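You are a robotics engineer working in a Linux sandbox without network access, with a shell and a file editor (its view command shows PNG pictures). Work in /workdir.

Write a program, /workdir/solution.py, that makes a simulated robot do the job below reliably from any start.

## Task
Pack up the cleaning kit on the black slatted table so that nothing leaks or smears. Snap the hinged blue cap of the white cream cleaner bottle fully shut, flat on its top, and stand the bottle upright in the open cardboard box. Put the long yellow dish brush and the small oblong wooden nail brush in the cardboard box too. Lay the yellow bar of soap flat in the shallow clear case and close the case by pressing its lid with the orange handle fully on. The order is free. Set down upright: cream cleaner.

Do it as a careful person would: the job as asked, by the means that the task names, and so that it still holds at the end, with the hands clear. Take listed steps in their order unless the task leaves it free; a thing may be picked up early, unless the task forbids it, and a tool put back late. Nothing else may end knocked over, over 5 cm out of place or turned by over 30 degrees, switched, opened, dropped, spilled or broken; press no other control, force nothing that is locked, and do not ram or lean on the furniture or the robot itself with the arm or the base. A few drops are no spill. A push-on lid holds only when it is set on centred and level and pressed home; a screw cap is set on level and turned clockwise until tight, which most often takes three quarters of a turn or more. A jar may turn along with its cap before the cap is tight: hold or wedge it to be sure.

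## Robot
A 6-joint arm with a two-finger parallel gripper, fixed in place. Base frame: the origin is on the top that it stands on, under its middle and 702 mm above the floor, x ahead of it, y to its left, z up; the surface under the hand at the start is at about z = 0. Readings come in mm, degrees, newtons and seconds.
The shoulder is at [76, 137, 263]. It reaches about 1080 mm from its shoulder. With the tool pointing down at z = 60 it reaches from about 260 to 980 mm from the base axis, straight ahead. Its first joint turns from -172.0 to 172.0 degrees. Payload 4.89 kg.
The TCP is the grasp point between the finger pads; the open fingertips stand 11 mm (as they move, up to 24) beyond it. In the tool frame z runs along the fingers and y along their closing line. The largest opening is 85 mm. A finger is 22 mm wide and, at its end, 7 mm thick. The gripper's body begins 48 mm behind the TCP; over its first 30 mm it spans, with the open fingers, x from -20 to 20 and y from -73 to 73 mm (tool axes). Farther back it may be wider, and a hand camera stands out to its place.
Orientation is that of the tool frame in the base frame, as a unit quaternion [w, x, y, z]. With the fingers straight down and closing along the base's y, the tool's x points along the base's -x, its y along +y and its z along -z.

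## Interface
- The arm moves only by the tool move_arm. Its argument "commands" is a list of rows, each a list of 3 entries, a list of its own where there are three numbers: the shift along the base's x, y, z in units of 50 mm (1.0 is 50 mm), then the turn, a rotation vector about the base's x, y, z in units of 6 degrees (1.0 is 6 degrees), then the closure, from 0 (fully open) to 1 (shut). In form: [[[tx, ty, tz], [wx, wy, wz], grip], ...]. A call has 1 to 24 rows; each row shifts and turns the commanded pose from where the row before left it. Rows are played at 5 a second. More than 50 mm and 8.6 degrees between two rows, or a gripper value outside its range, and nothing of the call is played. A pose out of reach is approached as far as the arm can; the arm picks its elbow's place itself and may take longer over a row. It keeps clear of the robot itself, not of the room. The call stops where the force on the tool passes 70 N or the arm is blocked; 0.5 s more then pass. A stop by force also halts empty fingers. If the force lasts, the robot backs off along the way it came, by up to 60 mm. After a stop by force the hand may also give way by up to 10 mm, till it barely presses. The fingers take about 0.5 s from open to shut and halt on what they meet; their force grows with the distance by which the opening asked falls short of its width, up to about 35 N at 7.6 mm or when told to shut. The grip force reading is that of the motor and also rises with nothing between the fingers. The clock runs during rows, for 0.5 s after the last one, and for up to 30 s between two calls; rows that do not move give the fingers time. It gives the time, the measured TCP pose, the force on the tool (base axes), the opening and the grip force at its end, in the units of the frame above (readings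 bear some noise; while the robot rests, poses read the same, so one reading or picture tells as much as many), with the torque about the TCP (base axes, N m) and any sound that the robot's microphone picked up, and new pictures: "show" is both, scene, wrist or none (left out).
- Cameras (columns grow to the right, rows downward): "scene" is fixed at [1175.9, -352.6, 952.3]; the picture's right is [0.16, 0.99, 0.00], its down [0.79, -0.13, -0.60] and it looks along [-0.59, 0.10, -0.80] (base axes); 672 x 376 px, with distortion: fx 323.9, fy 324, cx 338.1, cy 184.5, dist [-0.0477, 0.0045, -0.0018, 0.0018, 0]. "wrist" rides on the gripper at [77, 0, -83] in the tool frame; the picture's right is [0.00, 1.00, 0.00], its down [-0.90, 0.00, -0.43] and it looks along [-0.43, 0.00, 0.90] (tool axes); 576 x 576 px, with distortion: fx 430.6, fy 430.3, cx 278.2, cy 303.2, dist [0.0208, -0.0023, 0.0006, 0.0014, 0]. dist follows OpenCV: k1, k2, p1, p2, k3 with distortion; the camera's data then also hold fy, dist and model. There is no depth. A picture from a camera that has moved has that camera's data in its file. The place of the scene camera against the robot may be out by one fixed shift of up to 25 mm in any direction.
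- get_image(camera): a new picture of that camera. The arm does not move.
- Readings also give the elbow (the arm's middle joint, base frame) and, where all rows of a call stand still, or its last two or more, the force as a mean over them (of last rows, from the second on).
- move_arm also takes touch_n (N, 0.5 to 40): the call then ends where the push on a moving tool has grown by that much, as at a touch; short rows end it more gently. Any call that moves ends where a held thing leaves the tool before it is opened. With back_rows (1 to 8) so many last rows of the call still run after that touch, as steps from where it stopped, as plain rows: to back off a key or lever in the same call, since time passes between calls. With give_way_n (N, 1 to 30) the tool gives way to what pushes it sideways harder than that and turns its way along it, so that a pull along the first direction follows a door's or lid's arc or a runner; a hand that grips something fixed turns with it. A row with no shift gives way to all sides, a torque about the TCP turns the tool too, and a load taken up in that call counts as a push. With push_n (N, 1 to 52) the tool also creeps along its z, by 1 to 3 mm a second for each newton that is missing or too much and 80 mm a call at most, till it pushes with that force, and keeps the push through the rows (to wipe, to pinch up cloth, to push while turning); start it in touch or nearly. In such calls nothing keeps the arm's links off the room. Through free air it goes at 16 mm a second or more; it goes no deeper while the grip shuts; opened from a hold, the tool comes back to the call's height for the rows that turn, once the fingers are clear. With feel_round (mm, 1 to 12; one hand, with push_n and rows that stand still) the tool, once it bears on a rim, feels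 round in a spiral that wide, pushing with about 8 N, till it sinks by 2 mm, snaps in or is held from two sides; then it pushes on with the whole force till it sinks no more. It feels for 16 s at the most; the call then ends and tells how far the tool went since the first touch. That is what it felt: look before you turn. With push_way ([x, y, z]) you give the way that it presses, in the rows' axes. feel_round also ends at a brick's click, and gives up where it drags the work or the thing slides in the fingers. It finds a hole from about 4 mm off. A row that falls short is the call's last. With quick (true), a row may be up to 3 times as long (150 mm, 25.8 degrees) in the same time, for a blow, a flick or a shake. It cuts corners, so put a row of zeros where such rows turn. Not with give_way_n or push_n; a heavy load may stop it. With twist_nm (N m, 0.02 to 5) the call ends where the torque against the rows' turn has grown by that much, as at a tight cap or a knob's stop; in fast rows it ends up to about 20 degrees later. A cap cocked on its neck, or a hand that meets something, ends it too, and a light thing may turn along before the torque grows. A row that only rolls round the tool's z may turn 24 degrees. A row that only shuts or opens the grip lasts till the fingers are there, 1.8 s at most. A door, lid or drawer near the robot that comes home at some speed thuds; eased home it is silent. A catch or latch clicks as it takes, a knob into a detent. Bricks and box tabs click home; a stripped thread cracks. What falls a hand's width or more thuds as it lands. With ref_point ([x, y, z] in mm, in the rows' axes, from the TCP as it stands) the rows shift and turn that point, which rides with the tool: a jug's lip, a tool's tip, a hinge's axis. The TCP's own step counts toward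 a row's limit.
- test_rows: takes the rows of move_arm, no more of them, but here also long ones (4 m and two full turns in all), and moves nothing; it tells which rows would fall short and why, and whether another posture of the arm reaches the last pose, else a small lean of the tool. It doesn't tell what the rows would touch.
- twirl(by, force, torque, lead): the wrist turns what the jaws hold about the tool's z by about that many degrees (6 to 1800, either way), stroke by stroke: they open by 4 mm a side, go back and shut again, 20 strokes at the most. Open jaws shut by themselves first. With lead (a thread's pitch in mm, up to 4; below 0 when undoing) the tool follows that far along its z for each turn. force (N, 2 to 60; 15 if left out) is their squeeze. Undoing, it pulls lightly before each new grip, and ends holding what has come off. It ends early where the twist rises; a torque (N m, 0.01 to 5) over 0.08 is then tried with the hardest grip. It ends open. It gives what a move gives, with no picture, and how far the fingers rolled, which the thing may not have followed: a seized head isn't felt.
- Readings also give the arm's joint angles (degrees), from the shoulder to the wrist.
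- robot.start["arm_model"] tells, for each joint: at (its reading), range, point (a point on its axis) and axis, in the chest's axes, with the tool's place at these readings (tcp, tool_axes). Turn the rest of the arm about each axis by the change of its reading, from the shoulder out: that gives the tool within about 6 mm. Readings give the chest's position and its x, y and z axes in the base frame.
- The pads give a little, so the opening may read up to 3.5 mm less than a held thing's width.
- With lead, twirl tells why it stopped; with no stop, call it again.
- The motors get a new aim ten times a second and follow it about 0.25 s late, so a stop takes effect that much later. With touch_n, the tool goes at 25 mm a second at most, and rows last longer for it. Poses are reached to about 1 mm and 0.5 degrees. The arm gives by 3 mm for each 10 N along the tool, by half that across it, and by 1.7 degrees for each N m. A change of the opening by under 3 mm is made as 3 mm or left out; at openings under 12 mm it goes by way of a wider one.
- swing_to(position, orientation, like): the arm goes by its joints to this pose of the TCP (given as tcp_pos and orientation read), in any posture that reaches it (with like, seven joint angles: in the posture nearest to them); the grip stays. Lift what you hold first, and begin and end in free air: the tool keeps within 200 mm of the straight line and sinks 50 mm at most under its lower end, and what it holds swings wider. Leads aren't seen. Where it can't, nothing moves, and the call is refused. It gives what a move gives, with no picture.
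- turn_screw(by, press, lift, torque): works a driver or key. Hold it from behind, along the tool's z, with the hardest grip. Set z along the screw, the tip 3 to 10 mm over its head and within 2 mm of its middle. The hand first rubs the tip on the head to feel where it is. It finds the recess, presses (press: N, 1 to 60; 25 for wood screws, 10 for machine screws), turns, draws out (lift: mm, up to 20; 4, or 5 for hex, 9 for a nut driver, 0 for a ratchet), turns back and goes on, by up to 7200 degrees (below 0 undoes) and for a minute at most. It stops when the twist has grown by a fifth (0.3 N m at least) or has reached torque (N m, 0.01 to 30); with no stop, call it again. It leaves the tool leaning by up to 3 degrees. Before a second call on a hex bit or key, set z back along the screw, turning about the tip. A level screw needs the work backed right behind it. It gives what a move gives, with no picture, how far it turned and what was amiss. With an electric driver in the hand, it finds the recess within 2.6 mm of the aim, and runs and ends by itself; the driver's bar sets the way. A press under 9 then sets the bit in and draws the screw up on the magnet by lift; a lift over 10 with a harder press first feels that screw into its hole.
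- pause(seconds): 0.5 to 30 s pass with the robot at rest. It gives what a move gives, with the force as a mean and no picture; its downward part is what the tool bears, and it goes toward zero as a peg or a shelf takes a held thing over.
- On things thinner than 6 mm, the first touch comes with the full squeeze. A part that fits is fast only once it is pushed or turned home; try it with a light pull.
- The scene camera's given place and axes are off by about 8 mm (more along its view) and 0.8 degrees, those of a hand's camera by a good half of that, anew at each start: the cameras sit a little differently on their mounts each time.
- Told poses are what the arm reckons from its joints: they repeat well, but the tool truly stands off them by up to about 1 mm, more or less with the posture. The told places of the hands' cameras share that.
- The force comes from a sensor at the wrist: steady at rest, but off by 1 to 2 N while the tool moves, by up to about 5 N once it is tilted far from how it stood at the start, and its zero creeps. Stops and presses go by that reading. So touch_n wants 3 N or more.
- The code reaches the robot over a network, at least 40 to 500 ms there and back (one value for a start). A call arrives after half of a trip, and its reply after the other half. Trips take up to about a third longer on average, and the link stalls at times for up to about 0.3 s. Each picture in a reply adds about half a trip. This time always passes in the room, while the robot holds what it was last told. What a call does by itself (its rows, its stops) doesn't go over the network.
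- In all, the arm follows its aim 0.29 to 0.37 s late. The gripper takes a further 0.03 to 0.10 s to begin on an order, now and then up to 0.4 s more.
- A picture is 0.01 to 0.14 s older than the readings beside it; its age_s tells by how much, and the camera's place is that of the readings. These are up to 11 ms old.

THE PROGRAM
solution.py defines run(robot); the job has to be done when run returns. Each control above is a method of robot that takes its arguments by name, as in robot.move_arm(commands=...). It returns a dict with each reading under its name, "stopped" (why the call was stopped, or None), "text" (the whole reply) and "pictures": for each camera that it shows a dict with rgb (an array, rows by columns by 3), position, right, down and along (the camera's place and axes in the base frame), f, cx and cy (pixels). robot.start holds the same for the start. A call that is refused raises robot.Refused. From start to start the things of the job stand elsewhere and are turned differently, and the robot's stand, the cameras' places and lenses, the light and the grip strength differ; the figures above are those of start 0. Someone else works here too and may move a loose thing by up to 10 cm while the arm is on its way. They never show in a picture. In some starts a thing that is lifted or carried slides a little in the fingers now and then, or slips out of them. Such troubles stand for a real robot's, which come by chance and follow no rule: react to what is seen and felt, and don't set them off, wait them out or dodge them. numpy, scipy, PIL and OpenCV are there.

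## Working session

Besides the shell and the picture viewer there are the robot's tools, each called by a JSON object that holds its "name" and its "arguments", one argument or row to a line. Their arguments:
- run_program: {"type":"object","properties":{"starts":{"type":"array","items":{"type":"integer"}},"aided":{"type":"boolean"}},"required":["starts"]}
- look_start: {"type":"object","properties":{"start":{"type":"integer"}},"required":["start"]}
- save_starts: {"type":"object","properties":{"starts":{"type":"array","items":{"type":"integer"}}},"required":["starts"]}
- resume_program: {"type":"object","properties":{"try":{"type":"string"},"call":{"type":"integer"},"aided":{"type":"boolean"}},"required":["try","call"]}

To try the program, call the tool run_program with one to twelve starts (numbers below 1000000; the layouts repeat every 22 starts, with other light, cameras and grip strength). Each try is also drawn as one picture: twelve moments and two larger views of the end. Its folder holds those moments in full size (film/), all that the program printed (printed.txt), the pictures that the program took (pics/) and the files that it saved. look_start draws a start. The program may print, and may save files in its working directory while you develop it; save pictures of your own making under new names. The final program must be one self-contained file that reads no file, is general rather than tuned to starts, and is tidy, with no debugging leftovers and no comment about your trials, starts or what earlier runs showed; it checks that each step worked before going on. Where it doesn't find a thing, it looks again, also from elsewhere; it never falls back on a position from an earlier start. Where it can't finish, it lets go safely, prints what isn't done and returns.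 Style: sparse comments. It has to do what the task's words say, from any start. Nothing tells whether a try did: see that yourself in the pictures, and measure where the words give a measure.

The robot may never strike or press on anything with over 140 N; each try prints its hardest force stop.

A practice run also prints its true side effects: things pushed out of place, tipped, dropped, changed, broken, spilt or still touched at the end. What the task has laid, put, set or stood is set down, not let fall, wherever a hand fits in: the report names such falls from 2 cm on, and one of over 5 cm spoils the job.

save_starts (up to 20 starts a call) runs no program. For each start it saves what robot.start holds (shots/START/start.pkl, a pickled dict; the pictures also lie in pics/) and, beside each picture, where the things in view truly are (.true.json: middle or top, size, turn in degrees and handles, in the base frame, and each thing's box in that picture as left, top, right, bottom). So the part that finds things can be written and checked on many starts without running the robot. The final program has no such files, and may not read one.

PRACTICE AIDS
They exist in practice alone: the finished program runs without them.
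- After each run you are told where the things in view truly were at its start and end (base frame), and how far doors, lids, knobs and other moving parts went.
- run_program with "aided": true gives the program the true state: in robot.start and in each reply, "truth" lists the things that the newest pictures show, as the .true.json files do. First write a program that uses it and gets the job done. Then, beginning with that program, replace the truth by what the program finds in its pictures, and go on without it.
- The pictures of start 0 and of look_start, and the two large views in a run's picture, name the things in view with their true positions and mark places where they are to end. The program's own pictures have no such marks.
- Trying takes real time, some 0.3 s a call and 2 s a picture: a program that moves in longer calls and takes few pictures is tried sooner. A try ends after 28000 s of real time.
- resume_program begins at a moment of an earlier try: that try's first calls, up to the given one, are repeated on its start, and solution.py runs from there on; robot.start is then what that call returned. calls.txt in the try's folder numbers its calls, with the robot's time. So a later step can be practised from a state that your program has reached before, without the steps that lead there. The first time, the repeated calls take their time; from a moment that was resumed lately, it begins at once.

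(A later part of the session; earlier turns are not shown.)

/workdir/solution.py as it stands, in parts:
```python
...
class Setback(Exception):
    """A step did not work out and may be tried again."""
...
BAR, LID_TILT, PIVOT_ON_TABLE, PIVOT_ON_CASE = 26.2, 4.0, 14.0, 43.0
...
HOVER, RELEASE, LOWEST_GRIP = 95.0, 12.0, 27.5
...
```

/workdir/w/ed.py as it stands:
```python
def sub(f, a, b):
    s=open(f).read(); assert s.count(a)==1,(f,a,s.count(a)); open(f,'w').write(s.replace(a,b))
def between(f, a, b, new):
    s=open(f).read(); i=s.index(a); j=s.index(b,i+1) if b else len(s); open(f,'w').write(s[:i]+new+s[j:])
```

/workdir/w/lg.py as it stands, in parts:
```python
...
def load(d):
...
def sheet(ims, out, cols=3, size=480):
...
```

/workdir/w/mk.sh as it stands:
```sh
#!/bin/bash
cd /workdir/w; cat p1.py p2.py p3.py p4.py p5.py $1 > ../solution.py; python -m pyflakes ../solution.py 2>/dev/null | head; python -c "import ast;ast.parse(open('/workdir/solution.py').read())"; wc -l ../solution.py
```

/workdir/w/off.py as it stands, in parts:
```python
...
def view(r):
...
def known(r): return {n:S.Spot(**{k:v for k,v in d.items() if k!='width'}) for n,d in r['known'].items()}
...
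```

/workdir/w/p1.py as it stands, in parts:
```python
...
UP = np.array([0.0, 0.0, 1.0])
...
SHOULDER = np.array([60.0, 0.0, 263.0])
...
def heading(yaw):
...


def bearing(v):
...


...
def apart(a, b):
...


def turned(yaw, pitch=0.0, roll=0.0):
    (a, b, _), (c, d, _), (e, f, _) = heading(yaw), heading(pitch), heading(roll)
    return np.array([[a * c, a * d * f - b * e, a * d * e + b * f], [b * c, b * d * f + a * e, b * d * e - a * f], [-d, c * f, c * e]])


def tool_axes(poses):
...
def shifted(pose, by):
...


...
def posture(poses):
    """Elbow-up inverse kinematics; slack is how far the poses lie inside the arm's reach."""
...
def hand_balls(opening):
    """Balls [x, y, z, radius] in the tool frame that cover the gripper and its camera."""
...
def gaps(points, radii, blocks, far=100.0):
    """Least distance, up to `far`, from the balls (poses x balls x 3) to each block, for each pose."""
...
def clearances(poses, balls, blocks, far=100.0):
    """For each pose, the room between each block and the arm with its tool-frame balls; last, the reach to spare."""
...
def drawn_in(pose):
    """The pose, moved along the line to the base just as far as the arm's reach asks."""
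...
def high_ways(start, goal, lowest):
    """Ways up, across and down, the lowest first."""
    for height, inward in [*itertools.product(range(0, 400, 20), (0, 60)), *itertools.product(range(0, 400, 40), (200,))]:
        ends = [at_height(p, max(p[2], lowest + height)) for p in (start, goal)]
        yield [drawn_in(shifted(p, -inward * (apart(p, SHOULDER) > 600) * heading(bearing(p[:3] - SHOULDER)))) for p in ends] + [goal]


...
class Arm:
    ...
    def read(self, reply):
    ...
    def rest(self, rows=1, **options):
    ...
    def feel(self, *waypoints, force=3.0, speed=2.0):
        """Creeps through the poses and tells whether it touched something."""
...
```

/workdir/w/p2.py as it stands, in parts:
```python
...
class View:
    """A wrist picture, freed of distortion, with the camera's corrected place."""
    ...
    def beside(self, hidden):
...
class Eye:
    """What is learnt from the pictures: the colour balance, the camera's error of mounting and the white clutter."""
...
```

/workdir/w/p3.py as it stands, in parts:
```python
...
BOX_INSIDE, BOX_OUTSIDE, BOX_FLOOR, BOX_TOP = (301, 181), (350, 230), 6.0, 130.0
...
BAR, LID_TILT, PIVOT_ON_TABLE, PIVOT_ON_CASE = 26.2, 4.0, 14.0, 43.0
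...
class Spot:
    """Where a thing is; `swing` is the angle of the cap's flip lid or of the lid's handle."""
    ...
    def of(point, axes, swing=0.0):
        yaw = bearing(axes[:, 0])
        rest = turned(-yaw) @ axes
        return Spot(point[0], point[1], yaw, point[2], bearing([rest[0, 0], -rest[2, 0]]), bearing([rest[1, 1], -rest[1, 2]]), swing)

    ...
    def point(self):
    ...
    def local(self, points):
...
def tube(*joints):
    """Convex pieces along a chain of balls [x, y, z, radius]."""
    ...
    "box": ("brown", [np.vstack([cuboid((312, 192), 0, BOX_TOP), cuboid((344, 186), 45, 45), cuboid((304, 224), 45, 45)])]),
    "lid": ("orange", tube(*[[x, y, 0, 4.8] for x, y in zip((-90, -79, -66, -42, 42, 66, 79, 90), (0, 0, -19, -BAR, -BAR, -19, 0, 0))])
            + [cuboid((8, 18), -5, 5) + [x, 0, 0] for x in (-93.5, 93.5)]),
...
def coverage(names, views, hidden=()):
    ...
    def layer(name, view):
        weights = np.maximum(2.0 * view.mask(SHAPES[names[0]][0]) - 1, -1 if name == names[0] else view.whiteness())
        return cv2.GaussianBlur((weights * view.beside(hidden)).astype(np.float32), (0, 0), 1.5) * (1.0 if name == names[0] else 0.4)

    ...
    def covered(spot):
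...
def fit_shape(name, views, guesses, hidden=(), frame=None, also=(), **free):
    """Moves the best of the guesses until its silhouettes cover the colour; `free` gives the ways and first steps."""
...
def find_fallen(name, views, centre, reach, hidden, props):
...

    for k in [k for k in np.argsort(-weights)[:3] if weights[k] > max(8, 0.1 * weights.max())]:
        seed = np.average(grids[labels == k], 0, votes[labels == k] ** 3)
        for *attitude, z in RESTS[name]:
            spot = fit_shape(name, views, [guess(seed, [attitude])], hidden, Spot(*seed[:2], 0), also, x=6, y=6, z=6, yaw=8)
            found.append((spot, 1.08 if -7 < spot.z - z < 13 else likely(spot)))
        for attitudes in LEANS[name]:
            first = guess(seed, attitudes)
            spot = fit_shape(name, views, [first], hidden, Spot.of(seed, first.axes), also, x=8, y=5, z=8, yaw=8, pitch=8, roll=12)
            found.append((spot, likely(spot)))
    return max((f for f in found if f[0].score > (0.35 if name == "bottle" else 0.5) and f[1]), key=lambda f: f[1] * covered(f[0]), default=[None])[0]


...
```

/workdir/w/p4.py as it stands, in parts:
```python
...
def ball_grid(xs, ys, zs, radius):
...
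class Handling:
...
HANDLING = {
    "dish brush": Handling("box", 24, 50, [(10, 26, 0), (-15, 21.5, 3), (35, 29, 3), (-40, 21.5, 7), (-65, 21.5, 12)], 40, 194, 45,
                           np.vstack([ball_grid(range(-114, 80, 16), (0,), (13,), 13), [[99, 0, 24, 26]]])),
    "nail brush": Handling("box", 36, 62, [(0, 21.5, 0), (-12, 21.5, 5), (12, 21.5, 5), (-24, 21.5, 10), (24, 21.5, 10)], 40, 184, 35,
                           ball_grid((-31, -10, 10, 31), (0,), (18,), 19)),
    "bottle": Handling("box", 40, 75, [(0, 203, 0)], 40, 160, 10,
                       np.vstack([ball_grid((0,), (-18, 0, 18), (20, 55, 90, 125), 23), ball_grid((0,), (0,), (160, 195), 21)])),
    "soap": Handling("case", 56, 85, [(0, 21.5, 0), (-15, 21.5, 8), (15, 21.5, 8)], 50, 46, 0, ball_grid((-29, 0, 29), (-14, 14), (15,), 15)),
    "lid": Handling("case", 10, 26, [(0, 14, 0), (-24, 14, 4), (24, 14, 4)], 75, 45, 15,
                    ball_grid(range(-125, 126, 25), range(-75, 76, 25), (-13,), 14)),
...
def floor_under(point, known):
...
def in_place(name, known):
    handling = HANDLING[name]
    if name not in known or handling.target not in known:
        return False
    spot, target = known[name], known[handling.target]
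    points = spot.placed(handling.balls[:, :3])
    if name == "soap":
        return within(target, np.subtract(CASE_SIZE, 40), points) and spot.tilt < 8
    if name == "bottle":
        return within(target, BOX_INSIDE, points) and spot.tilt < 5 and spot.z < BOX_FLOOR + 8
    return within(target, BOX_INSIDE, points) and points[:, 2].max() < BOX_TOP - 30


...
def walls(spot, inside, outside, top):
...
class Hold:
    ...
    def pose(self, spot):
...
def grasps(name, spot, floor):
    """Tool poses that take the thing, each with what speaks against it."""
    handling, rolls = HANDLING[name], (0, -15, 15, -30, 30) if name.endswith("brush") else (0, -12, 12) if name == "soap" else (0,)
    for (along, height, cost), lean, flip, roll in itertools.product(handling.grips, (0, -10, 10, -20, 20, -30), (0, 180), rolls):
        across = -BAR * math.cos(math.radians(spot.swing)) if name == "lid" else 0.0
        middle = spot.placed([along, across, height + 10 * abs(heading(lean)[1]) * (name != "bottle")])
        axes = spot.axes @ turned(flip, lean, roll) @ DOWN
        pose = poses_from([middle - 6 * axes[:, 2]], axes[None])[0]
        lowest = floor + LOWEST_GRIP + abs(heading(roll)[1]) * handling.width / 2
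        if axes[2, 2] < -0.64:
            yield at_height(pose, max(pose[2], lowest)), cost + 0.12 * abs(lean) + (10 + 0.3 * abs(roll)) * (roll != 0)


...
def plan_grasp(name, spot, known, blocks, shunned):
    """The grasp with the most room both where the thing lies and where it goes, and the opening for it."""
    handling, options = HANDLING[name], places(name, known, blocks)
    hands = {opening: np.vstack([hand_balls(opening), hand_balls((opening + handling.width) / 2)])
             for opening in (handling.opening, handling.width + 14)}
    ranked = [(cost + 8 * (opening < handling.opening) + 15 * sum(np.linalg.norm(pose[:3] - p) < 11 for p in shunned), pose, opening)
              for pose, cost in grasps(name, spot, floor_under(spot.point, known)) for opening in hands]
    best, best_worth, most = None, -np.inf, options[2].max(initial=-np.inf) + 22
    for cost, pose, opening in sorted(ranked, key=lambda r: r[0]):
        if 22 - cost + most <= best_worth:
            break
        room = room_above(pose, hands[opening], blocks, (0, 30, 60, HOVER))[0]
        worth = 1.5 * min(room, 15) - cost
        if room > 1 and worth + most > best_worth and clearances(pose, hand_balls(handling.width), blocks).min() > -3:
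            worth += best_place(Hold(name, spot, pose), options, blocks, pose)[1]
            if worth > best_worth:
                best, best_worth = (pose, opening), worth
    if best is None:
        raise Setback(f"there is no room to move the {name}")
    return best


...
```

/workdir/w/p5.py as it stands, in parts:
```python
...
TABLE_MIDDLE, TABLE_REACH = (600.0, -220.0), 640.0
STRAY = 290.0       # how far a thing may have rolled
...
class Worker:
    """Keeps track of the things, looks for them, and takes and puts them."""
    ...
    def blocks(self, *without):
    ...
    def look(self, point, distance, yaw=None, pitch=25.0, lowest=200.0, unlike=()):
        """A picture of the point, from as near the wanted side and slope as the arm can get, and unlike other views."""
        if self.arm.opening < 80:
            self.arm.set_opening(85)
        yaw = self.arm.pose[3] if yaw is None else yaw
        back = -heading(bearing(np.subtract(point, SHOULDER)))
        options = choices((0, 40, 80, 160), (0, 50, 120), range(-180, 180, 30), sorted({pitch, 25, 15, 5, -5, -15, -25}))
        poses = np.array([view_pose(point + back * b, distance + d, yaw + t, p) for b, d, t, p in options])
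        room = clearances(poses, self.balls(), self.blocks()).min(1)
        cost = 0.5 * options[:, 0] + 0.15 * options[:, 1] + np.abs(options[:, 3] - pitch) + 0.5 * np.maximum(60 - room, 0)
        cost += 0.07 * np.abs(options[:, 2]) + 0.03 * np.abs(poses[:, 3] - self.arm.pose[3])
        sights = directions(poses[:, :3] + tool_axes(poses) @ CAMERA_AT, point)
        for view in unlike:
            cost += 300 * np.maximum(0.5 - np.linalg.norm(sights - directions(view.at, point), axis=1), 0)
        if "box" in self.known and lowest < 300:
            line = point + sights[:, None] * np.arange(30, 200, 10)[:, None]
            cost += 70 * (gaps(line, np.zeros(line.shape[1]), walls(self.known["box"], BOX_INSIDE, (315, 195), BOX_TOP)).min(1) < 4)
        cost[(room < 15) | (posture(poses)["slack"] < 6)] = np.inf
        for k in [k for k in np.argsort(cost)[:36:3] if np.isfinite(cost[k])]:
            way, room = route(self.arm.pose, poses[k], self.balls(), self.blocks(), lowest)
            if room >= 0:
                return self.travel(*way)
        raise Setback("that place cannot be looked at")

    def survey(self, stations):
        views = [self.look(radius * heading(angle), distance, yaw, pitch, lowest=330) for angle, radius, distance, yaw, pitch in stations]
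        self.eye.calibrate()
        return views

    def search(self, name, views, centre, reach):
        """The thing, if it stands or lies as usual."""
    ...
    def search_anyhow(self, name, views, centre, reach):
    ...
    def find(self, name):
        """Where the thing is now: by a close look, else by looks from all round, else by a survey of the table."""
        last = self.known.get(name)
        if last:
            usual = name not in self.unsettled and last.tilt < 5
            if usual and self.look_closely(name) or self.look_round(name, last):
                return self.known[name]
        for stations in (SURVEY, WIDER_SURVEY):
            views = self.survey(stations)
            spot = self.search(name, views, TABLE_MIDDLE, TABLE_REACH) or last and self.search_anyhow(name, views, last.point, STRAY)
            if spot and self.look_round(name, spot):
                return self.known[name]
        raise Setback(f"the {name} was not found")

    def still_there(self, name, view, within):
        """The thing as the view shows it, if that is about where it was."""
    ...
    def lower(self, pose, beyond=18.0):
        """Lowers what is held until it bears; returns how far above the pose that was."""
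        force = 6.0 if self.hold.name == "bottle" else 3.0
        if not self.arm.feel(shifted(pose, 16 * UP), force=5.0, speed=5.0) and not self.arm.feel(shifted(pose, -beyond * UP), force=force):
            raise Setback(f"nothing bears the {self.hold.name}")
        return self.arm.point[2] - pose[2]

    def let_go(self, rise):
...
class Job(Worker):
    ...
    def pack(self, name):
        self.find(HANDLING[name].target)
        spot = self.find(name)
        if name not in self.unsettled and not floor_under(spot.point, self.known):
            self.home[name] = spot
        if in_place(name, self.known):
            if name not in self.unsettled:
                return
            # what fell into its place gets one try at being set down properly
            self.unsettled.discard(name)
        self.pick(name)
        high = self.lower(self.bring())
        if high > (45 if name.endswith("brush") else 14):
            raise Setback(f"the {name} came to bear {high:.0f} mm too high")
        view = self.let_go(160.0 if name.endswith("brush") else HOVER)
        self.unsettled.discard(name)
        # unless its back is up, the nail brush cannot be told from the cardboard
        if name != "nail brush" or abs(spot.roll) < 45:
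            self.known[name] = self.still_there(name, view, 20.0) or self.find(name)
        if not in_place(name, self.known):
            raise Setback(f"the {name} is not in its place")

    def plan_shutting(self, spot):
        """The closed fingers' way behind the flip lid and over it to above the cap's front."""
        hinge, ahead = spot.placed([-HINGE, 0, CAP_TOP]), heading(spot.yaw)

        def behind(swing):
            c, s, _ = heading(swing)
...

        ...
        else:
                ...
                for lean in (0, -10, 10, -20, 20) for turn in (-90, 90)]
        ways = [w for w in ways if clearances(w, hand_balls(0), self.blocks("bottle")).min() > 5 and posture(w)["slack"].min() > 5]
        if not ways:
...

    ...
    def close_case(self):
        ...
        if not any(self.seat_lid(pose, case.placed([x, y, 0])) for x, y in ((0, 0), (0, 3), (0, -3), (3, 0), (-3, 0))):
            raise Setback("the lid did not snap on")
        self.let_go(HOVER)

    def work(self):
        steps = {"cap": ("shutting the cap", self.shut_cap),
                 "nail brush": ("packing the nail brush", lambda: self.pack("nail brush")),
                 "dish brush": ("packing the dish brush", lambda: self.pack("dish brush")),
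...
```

```bash
cd /workdir/w && python - <<'E'
from ed import sub
sub('p1.py','''    return np.array([[a * c, a * d * f - b * e, a * d * e + b * f], [b * c, b * d * f + a * e, b * d * e - a * f], [-d, c * f, c * e]])''',
'''    return np.array([[a * c, a * d * f - b * e, a * d * e + b * f],
                     [b * c, b * d * f + a * e, b * d * e - a * f],
                     [-d, c * f, c * e]])''')
sub('p1.py','''        yield [drawn_in(shifted(p, -inward * (apart(p, SHOULDER) > 600) * heading(bearing(p[:3] - SHOULDER)))) for p in ends] + [goal]''',
'''        ends = [shifted(p, -inward * (apart(p, SHOULDER) > 600) * heading(bearing(p[:3] - SHOULDER))) for p in ends]
        yield [drawn_in(p) for p in ends] + [goal]''')
sub('p3.py','''        return Spot(point[0], point[1], yaw, point[2], bearing([rest[0, 0], -rest[2, 0]]), bearing([rest[1, 1], -rest[1, 2]]), swing)''',
'''        pitch, roll = bearing([rest[0, 0], -rest[2, 0]]), bearing([rest[1, 1], -rest[1, 2]])
        return Spot(point[0], point[1], yaw, point[2], pitch, roll, swing)''')
sub('p3.py','''    "lid": ("orange", tube(*[[x, y, 0, 4.8] for x, y in zip((-90, -79, -66, -42, 42, 66, 79, 90), (0, 0, -19, -BAR, -BAR, -19, 0, 0))])''',
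'''    "lid": ("orange", tube(*[[x, -y, 0, 4.8] for x, y in zip((-90, -79, -66, -42, 42, 66, 79, 90),
                                                             (0, 0, 19, BAR, BAR, 19, 0, 0))])''')
sub('p3.py','''        return cv2.GaussianBlur((weights * view.beside(hidden)).astype(np.float32), (0, 0), 1.5) * (1.0 if name == names[0] else 0.4)''',
'''        weights = cv2.GaussianBlur((weights * view.beside(hidden)).astype(np.float32), (0, 0), 1.5)
        return weights if name == names[0] else 0.4 * weights''')
sub('p3.py','''            spot = fit_shape(name, views, [first], hidden, Spot.of(seed, first.axes), also, x=8, y=5, z=8, yaw=8, pitch=8, roll=12)''',
'''            spot = fit_shape(name, views, [first], hidden, Spot.of(seed, first.axes), also,
                             x=8, y=5, z=8, yaw=8, pitch=8, roll=12)''')
sub('p3.py','''    return max((f for f in found if f[0].score > (0.35 if name == "bottle" else 0.5) and f[1]), key=lambda f: f[1] * covered(f[0]), default=[None])[0]''',
'''    found = [(spot, trust) for spot, trust in found if trust and spot.score > (0.35 if name == "bottle" else 0.5)]
    return max(found, key=lambda f: f[1] * covered(f[0]), default=[None])[0]''')
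sub('p4.py','''    "dish brush": Handling("box", 24, 50, [(10, 26, 0), (-15, 21.5, 3), (35, 29, 3), (-40, 21.5, 7), (-65, 21.5, 12)], 40, 194, 45,
                           np.vstack(''','''    "dish brush": Handling("box", 24, 50, [(10, 26, 0), (-15, 21.5, 3), (35, 29, 3), (-40, 21.5, 7), (-65, 21.5, 12)],
                           40, 194, 45, np.vstack(''')
sub('p4.py','''    "nail brush": Handling("box", 36, 62, [(0, 21.5, 0), (-12, 21.5, 5), (12, 21.5, 5), (-24, 21.5, 10), (24, 21.5, 10)], 40, 184, 35,
                           ball_grid(''','''    "nail brush": Handling("box", 36, 62, [(0, 21.5, 0), (-12, 21.5, 5), (12, 21.5, 5), (-24, 21.5, 10), (24, 21.5, 10)],
                           40, 184, 35, ball_grid(''')
sub('p4.py','''(15, 21.5, 8)], 50, 46, 0, ball_grid(''','''(15, 21.5, 8)], 50, 46, 0,
                     ball_grid(''')
sub('p4.py','''    handling, rolls = HANDLING[name], (0, -15, 15, -30, 30) if name.endswith("brush") else (0, -12, 12) if name == "soap" else (0,)''',
'''    handling = HANDLING[name]
    rolls = (0, -15, 15, -30, 30) if name.endswith("brush") else (0, -12, 12) if name == "soap" else (0,)''')
sub('p4.py','''    ranked = [(cost + 8 * (opening < handling.opening) + 15 * sum(np.linalg.norm(pose[:3] - p) < 11 for p in shunned), pose, opening)
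              for pose''','''    ranked = [(cost + 8 * (opening < handling.opening) + 15 * sum(np.linalg.norm(pose[:3] - p) < 11 for p in shunned),
               pose, opening) for pose''')
sub('p5.py','''            cost += 70 * (gaps(line, np.zeros(line.shape[1]), walls(self.known["box"], BOX_INSIDE, (315, 195), BOX_TOP)).min(1) < 4)''',
'''            sides = walls(self.known["box"], BOX_INSIDE, (315, 195), BOX_TOP)
            cost += 70 * (gaps(line, np.zeros(line.shape[1]), sides).min(1) < 4)''')
sub('p5.py','''        views = [self.look(radius * heading(angle), distance, yaw, pitch, lowest=330) for angle, radius, distance, yaw, pitch in stations]''',
'''        views = [self.look(radius * heading(angle), *stance, lowest=330) for angle, radius, *stance in stations]''')
sub('p5.py','''            spot = self.search(name, views, TABLE_MIDDLE, TABLE_REACH) or last and self.search_anyhow(name, views, last.point, STRAY)
''','''            spot = self.search(name, views, TABLE_MIDDLE, TABLE_REACH)
            if last and not spot:
                spot = self.search_anyhow(name, views, last.point, STRAY)
''')
sub('p5.py','''        if not self.arm.feel(shifted(pose, 16 * UP), force=5.0, speed=5.0) and not self.arm.feel(shifted(pose, -beyond * UP), force=force):''',
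'''        early = self.arm.feel(shifted(pose, 16 * UP), force=5.0, speed=5.0)
        if not early and not self.arm.feel(shifted(pose, -beyond * UP), force=force):''')
sub('p5.py','''        ways = [w for w in ways if clearances(w, hand_balls(0), self.blocks("bottle")).min() > 5 and posture(w)["slack"].min() > 5]''',
'''        blocks = self.blocks("bottle")
        ways = [w for w in ways if clearances(w, hand_balls(0), blocks).min() > 5 and posture(w)["slack"].min() > 5]''')
sub('p5.py','''        if name not in self.unsettled and not floor_under(spot.point, self.known):
            self.home[name] = spot''','''        if name not in self.home or name not in self.unsettled and not floor_under(spot.point, self.known):
            self.home[name] = spot''')
E
for f in p1 p2 p3 p4 p5; do awk -v f=$f 'length>130{print f":"NR": "length}' $f.py; done; ./mk.sh; cat lg.py | head -30; cat t25.py | head -30
```

```text
1677 ../solution.py
import pickle, cv2, numpy as np, sys
def load(d):
    import glob
    L = sum((pickle.load(open(p,'rb')) for p in sorted(glob.glob(f'/workdir/runs/{d}/log*.pkl'))), [])
    for r in L:
        r['pictures']['wrist']['rgb'] = cv2.imdecode(r['pictures']['wrist']['rgb'], 1)
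    return L
def sheet(ims, out, cols=3, size=480):
    ims=[cv2.resize(i,(size,size),interpolation=cv2.INTER_AREA) for i in ims]
    while len(ims)%cols: ims.append(np.zeros_like(ims[0]))
    cv2.imwrite(out, np.vstack([np.hstack(ims[k:k+cols]) for k in range(0,len(ims),cols)])[...,::-1])
if __name__=='__main__':
    L=load(sys.argv[1]); a,b=int(sys.argv[2]),int(sys.argv[3]); ims=[]
    for r in L:
        if a<=r['call']<=b:
            im=r['pictures']['wrist']['rgb'].copy(); cv2.putText(im,'#%d'%r['call'],(5,25),0,0.8,(0,255,0),2); ims.append(im)
    sheet(ims,'/workdir/w/sheet.png',int(sys.argv[4]) if len(sys.argv)>4 else 3, int(sys.argv[5]) if len(sys.argv)>5 else 480)
for f in ('p1','p2','p3','p4','p5'): exec(open(f+'.py').read())
import pickle,glob,sys
np.set_printoptions(precision=0,suppress=True,linewidth=200)
d='027_start41'
L=sum((pickle.load(open(p,'rb')) for p in sorted(glob.glob(f'/workdir/runs/{d}/log*.pkl'))),[])
for r in L: r['pictures']['wrist']['rgb']=cv2.imdecode(r['pictures']['wrist']['rgb'],1)
eye=Eye(); V=[eye.take(r) for r in L[:9]]; eye.calibrate(); eye.balance(V)
K={n:Spot(**s) for n,s in L[9]['known'].items()}
hid=lambda K,*w:[p for n,s in K.items() if n not in w for p in solids_of(n,s)]
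eye.clutter=find_clutter(V,TABLE_MIDDLE,TABLE_REACH,hid(K)); print(len(eye.clutter))
ims=[]
for c in (348,351,354,368,371,374,395,401,414,420,428,494):
    k=[i for i,r in enumerate(L) if r['call']==c][0]; vs=[View(r,eye) for r in L[k-2:k+1]]
    K={n:Spot(**s) for n,s in L[k]['known'].items()}
    pt=middle_of('bottle',K['bottle'])*[1,1,0]+30*UP
    s=find_fallen('bottle',vs,pt,290,hid(K,'bottle','lid'),STAND+[b for n,q in K.items() if n!='bottle' for b in blocks_of(n,q)])
    print(c,s and (s.placed([0,0,103])-L[k]['T']['cream cleaner']['centre'],round(s.score,2),round(s.tilt)))
    v=vs[0]; im=v.rgb.copy(); w=v.whiteness(); im[w>0]=(0,255,0); im[(v.silhouette(eye.clutter)>0)&(w==0)]=(255,0,255); ims.append(im)
from lg import sheet; sheet(ims[:8],'sheet.png',4,400)
```

```bash
cd /workdir/w && cat > t26.py <<'E'
for f in ('p1','p2','p3','p4','p5'): exec(open(f+'.py').read())
import pickle,glob,sys,os
np.set_printoptions(precision=1,suppress=True,linewidth=200)
ims=[]
for d in sorted(glob.glob('/workdir/runs/02[568]_*')):
    L=sum((pickle.load(open(p,'rb')) for p in sorted(glob.glob(d+'/log*.pkl'))),[])
    ks=[k for k in range(1,len(L)) if L[k-1]['held']=='lid' and not L[k]['held']]
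    if not ks: continue
    r=L[ks[-1]]; r['pictures']['wrist']['rgb']=cv2.imdecode(r['pictures']['wrist']['rgb'],1)
    w=Worker.__new__(Worker); w.eye=Eye(); w.eye.mount=r['mount']; w.eye.gain=r['gain']; w.unsettled={'lid'}; w.hold=None
    w.known={n:Spot(**s) for n,s in r['known'].items()}
    v=View(r,w.eye); now=w.still_there('lid',v,10.0); s=w.known['lid']
    print(os.path.basename(d), now and (s.local(now.point)[:2], round(now.score,2), round(apart(now.point,w.known['case'].point),1)), round(s.z,1), round(s.roll), round(s.swing))
    ims.append(v.rgb)
from lg import sheet; sheet(ims[-8:],'sheet.png',4,360)
E
python t26.py
```

```text
025_start42 (array([ 0.2, -1.7]), np.float64(0.97), 1.3) 41.6 0 0
025_start43 (array([ 0.5, -0.2]), np.float64(0.97), 1.2) 41.4 0 0
025_start45 (array([ 0.4, -0.5]), np.float64(0.97), 0.8) 41.5 0 0
025_start46 (array([ 0.6, -0.6]), np.float64(0.98), 1.5) 41.4 0 0
025_start47 (array([-0.1, -0.9]), np.float64(0.97), 0.9) 41.8 0 0
025_start48 (array([ 0.3, -0.7]), np.float64(0.97), 2.0) 41.3 0 0
025_start49 (array([0.2, 0.5]), np.float64(0.96), 1.5) 41.9 0 0
025_start50 (array([0.8, 0.4]), np.float64(0.97), 1.2) 41.7 0 0
025_start51 (array([0.2, 0.2]), np.float64(0.96), 0.6) 41.6 0 0
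025_start52 (array([ 0.7, -0.7]), np.float64(0.97), 1.2) 41.5 0 0
025_start53 (array([ 0.4, -0.9]), np.float64(0.97), 1.0) 41.8 0 0
025_start54 (array([0.4, 0.6]), np.float64(0.97), 1.2) 41.9 0 0
026_start28 (array([ 0.2, -0.1]), np.float64(0.97), 0.1) 41.2 0 0
026_start30 (array([0.1, 0.1]), np.float64(0.96), 0.2) 41.8 0 0
026_start53 (array([-0. , -0.6]), np.float64(0.97), 0.7) 40.1 0 3
026_start55 (array([ 0.9, -0.2]), np.float64(0.97), 1.0) 41.9 0 0
026_start56 (array([-0.6,  0.4]), np.float64(0.96), 0.4) 41.5 0 0
026_start57 (array([0.7, 0.1]), np.float64(0.9), 1.1) 41.4 0 0
026_start58 (array([0.8, 0.1]), np.float64(0.98), 1.4) 41.0 0 0
026_start59 (array([ 0.2, -0.6]), np.float64(0.97), 0.7) 41.8 0 0
026_start60 (array([ 0.8, -0.5]), np.float64(0.96), 1.7) 41.9 0 0
026_start61 (array([ 0.8, -0.4]), np.float64(0.96), 1.9) 41.8 0 9
026_start62 (array([ 0.6, -0.3]), np.float64(0.96), 1.2) 41.6 0 0
028_start44 (array([ 0.4, -0.4]), np.float64(0.95), 1.1) 41.7 0 0
028_start63 (array([ 0.7, -0.4]), np.float64(0.98), 1.3) 42.0 0 0
028_start64 (array([ 0.7, -0.2]), np.float64(0.96), 1.1) 41.4 0 0
028_start65 (array([ 1.1, -0.3]), np.float64(0.96), 1.5) 41.2 0 0
028_start74 (array([-0.,  0.]), np.float64(0.96), 0.9) 41.6 0 0
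028_start75 (array([0.1, 0.1]), np.float64(0.97), 0.5) 41.8 0 0
028_start81 (array([ 0.1, -0.3]), np.float64(0.97), 0.5) 41.6 0 0
028_start84 (array([ 0.9, -0.6]), np.float64(0.97), 1.6) 41.5 0 0
```

```bash
cd /workdir/w && python - <<'E'
from ed import sub
sub('p5.py','''            raise Setback("the lid did not snap on")
        self.let_go(HOVER)
''','''            raise Setback("the lid did not snap on")
        if not self.still_there("lid", self.let_go(HOVER), 10.0):
            lid = self.find("lid")
            if abs(lid.z - PIVOT_ON_CASE) > 8 or lid.tilt > 5:
                raise Setback("the lid has not stayed on the case")
''')
E
./mk.sh; cd ..; grep -nE "open\(|pickle|truth|import os|dev|print\(" solution.py; python - <<'E'
import ast,re
src=open('/workdir/solution.py').read(); t=ast.parse(src)
names=[n.name for n in ast.walk(t) if isinstance(n,(ast.FunctionDef,ast.ClassDef))]
names+=[x.id for n in t.body if isinstance(n,ast.Assign) for tg in n.targets for x in ast.walk(tg) if isinstance(x,ast.Name)]
print('unused:',[n for n in set(names) if len(re.findall(r'\b'+n+r'\b',src))<2])
E
cp solution.py w/final_candidate1.py; md5sum solution.py
```

```text
1680 ../solution.py
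1664:                        print(f"Setback in {words}: {setback}")
1676:            print(f"Setback in looking over the table: {setback}")
1680:    print("Not done: " + "; ".join(left) if left else "The cleaning kit is packed.")
unused: ['run', 'BOTTLE_SIZE']
1de1fcde2b57e05268ae6cae04eddbbb  solution.py
```

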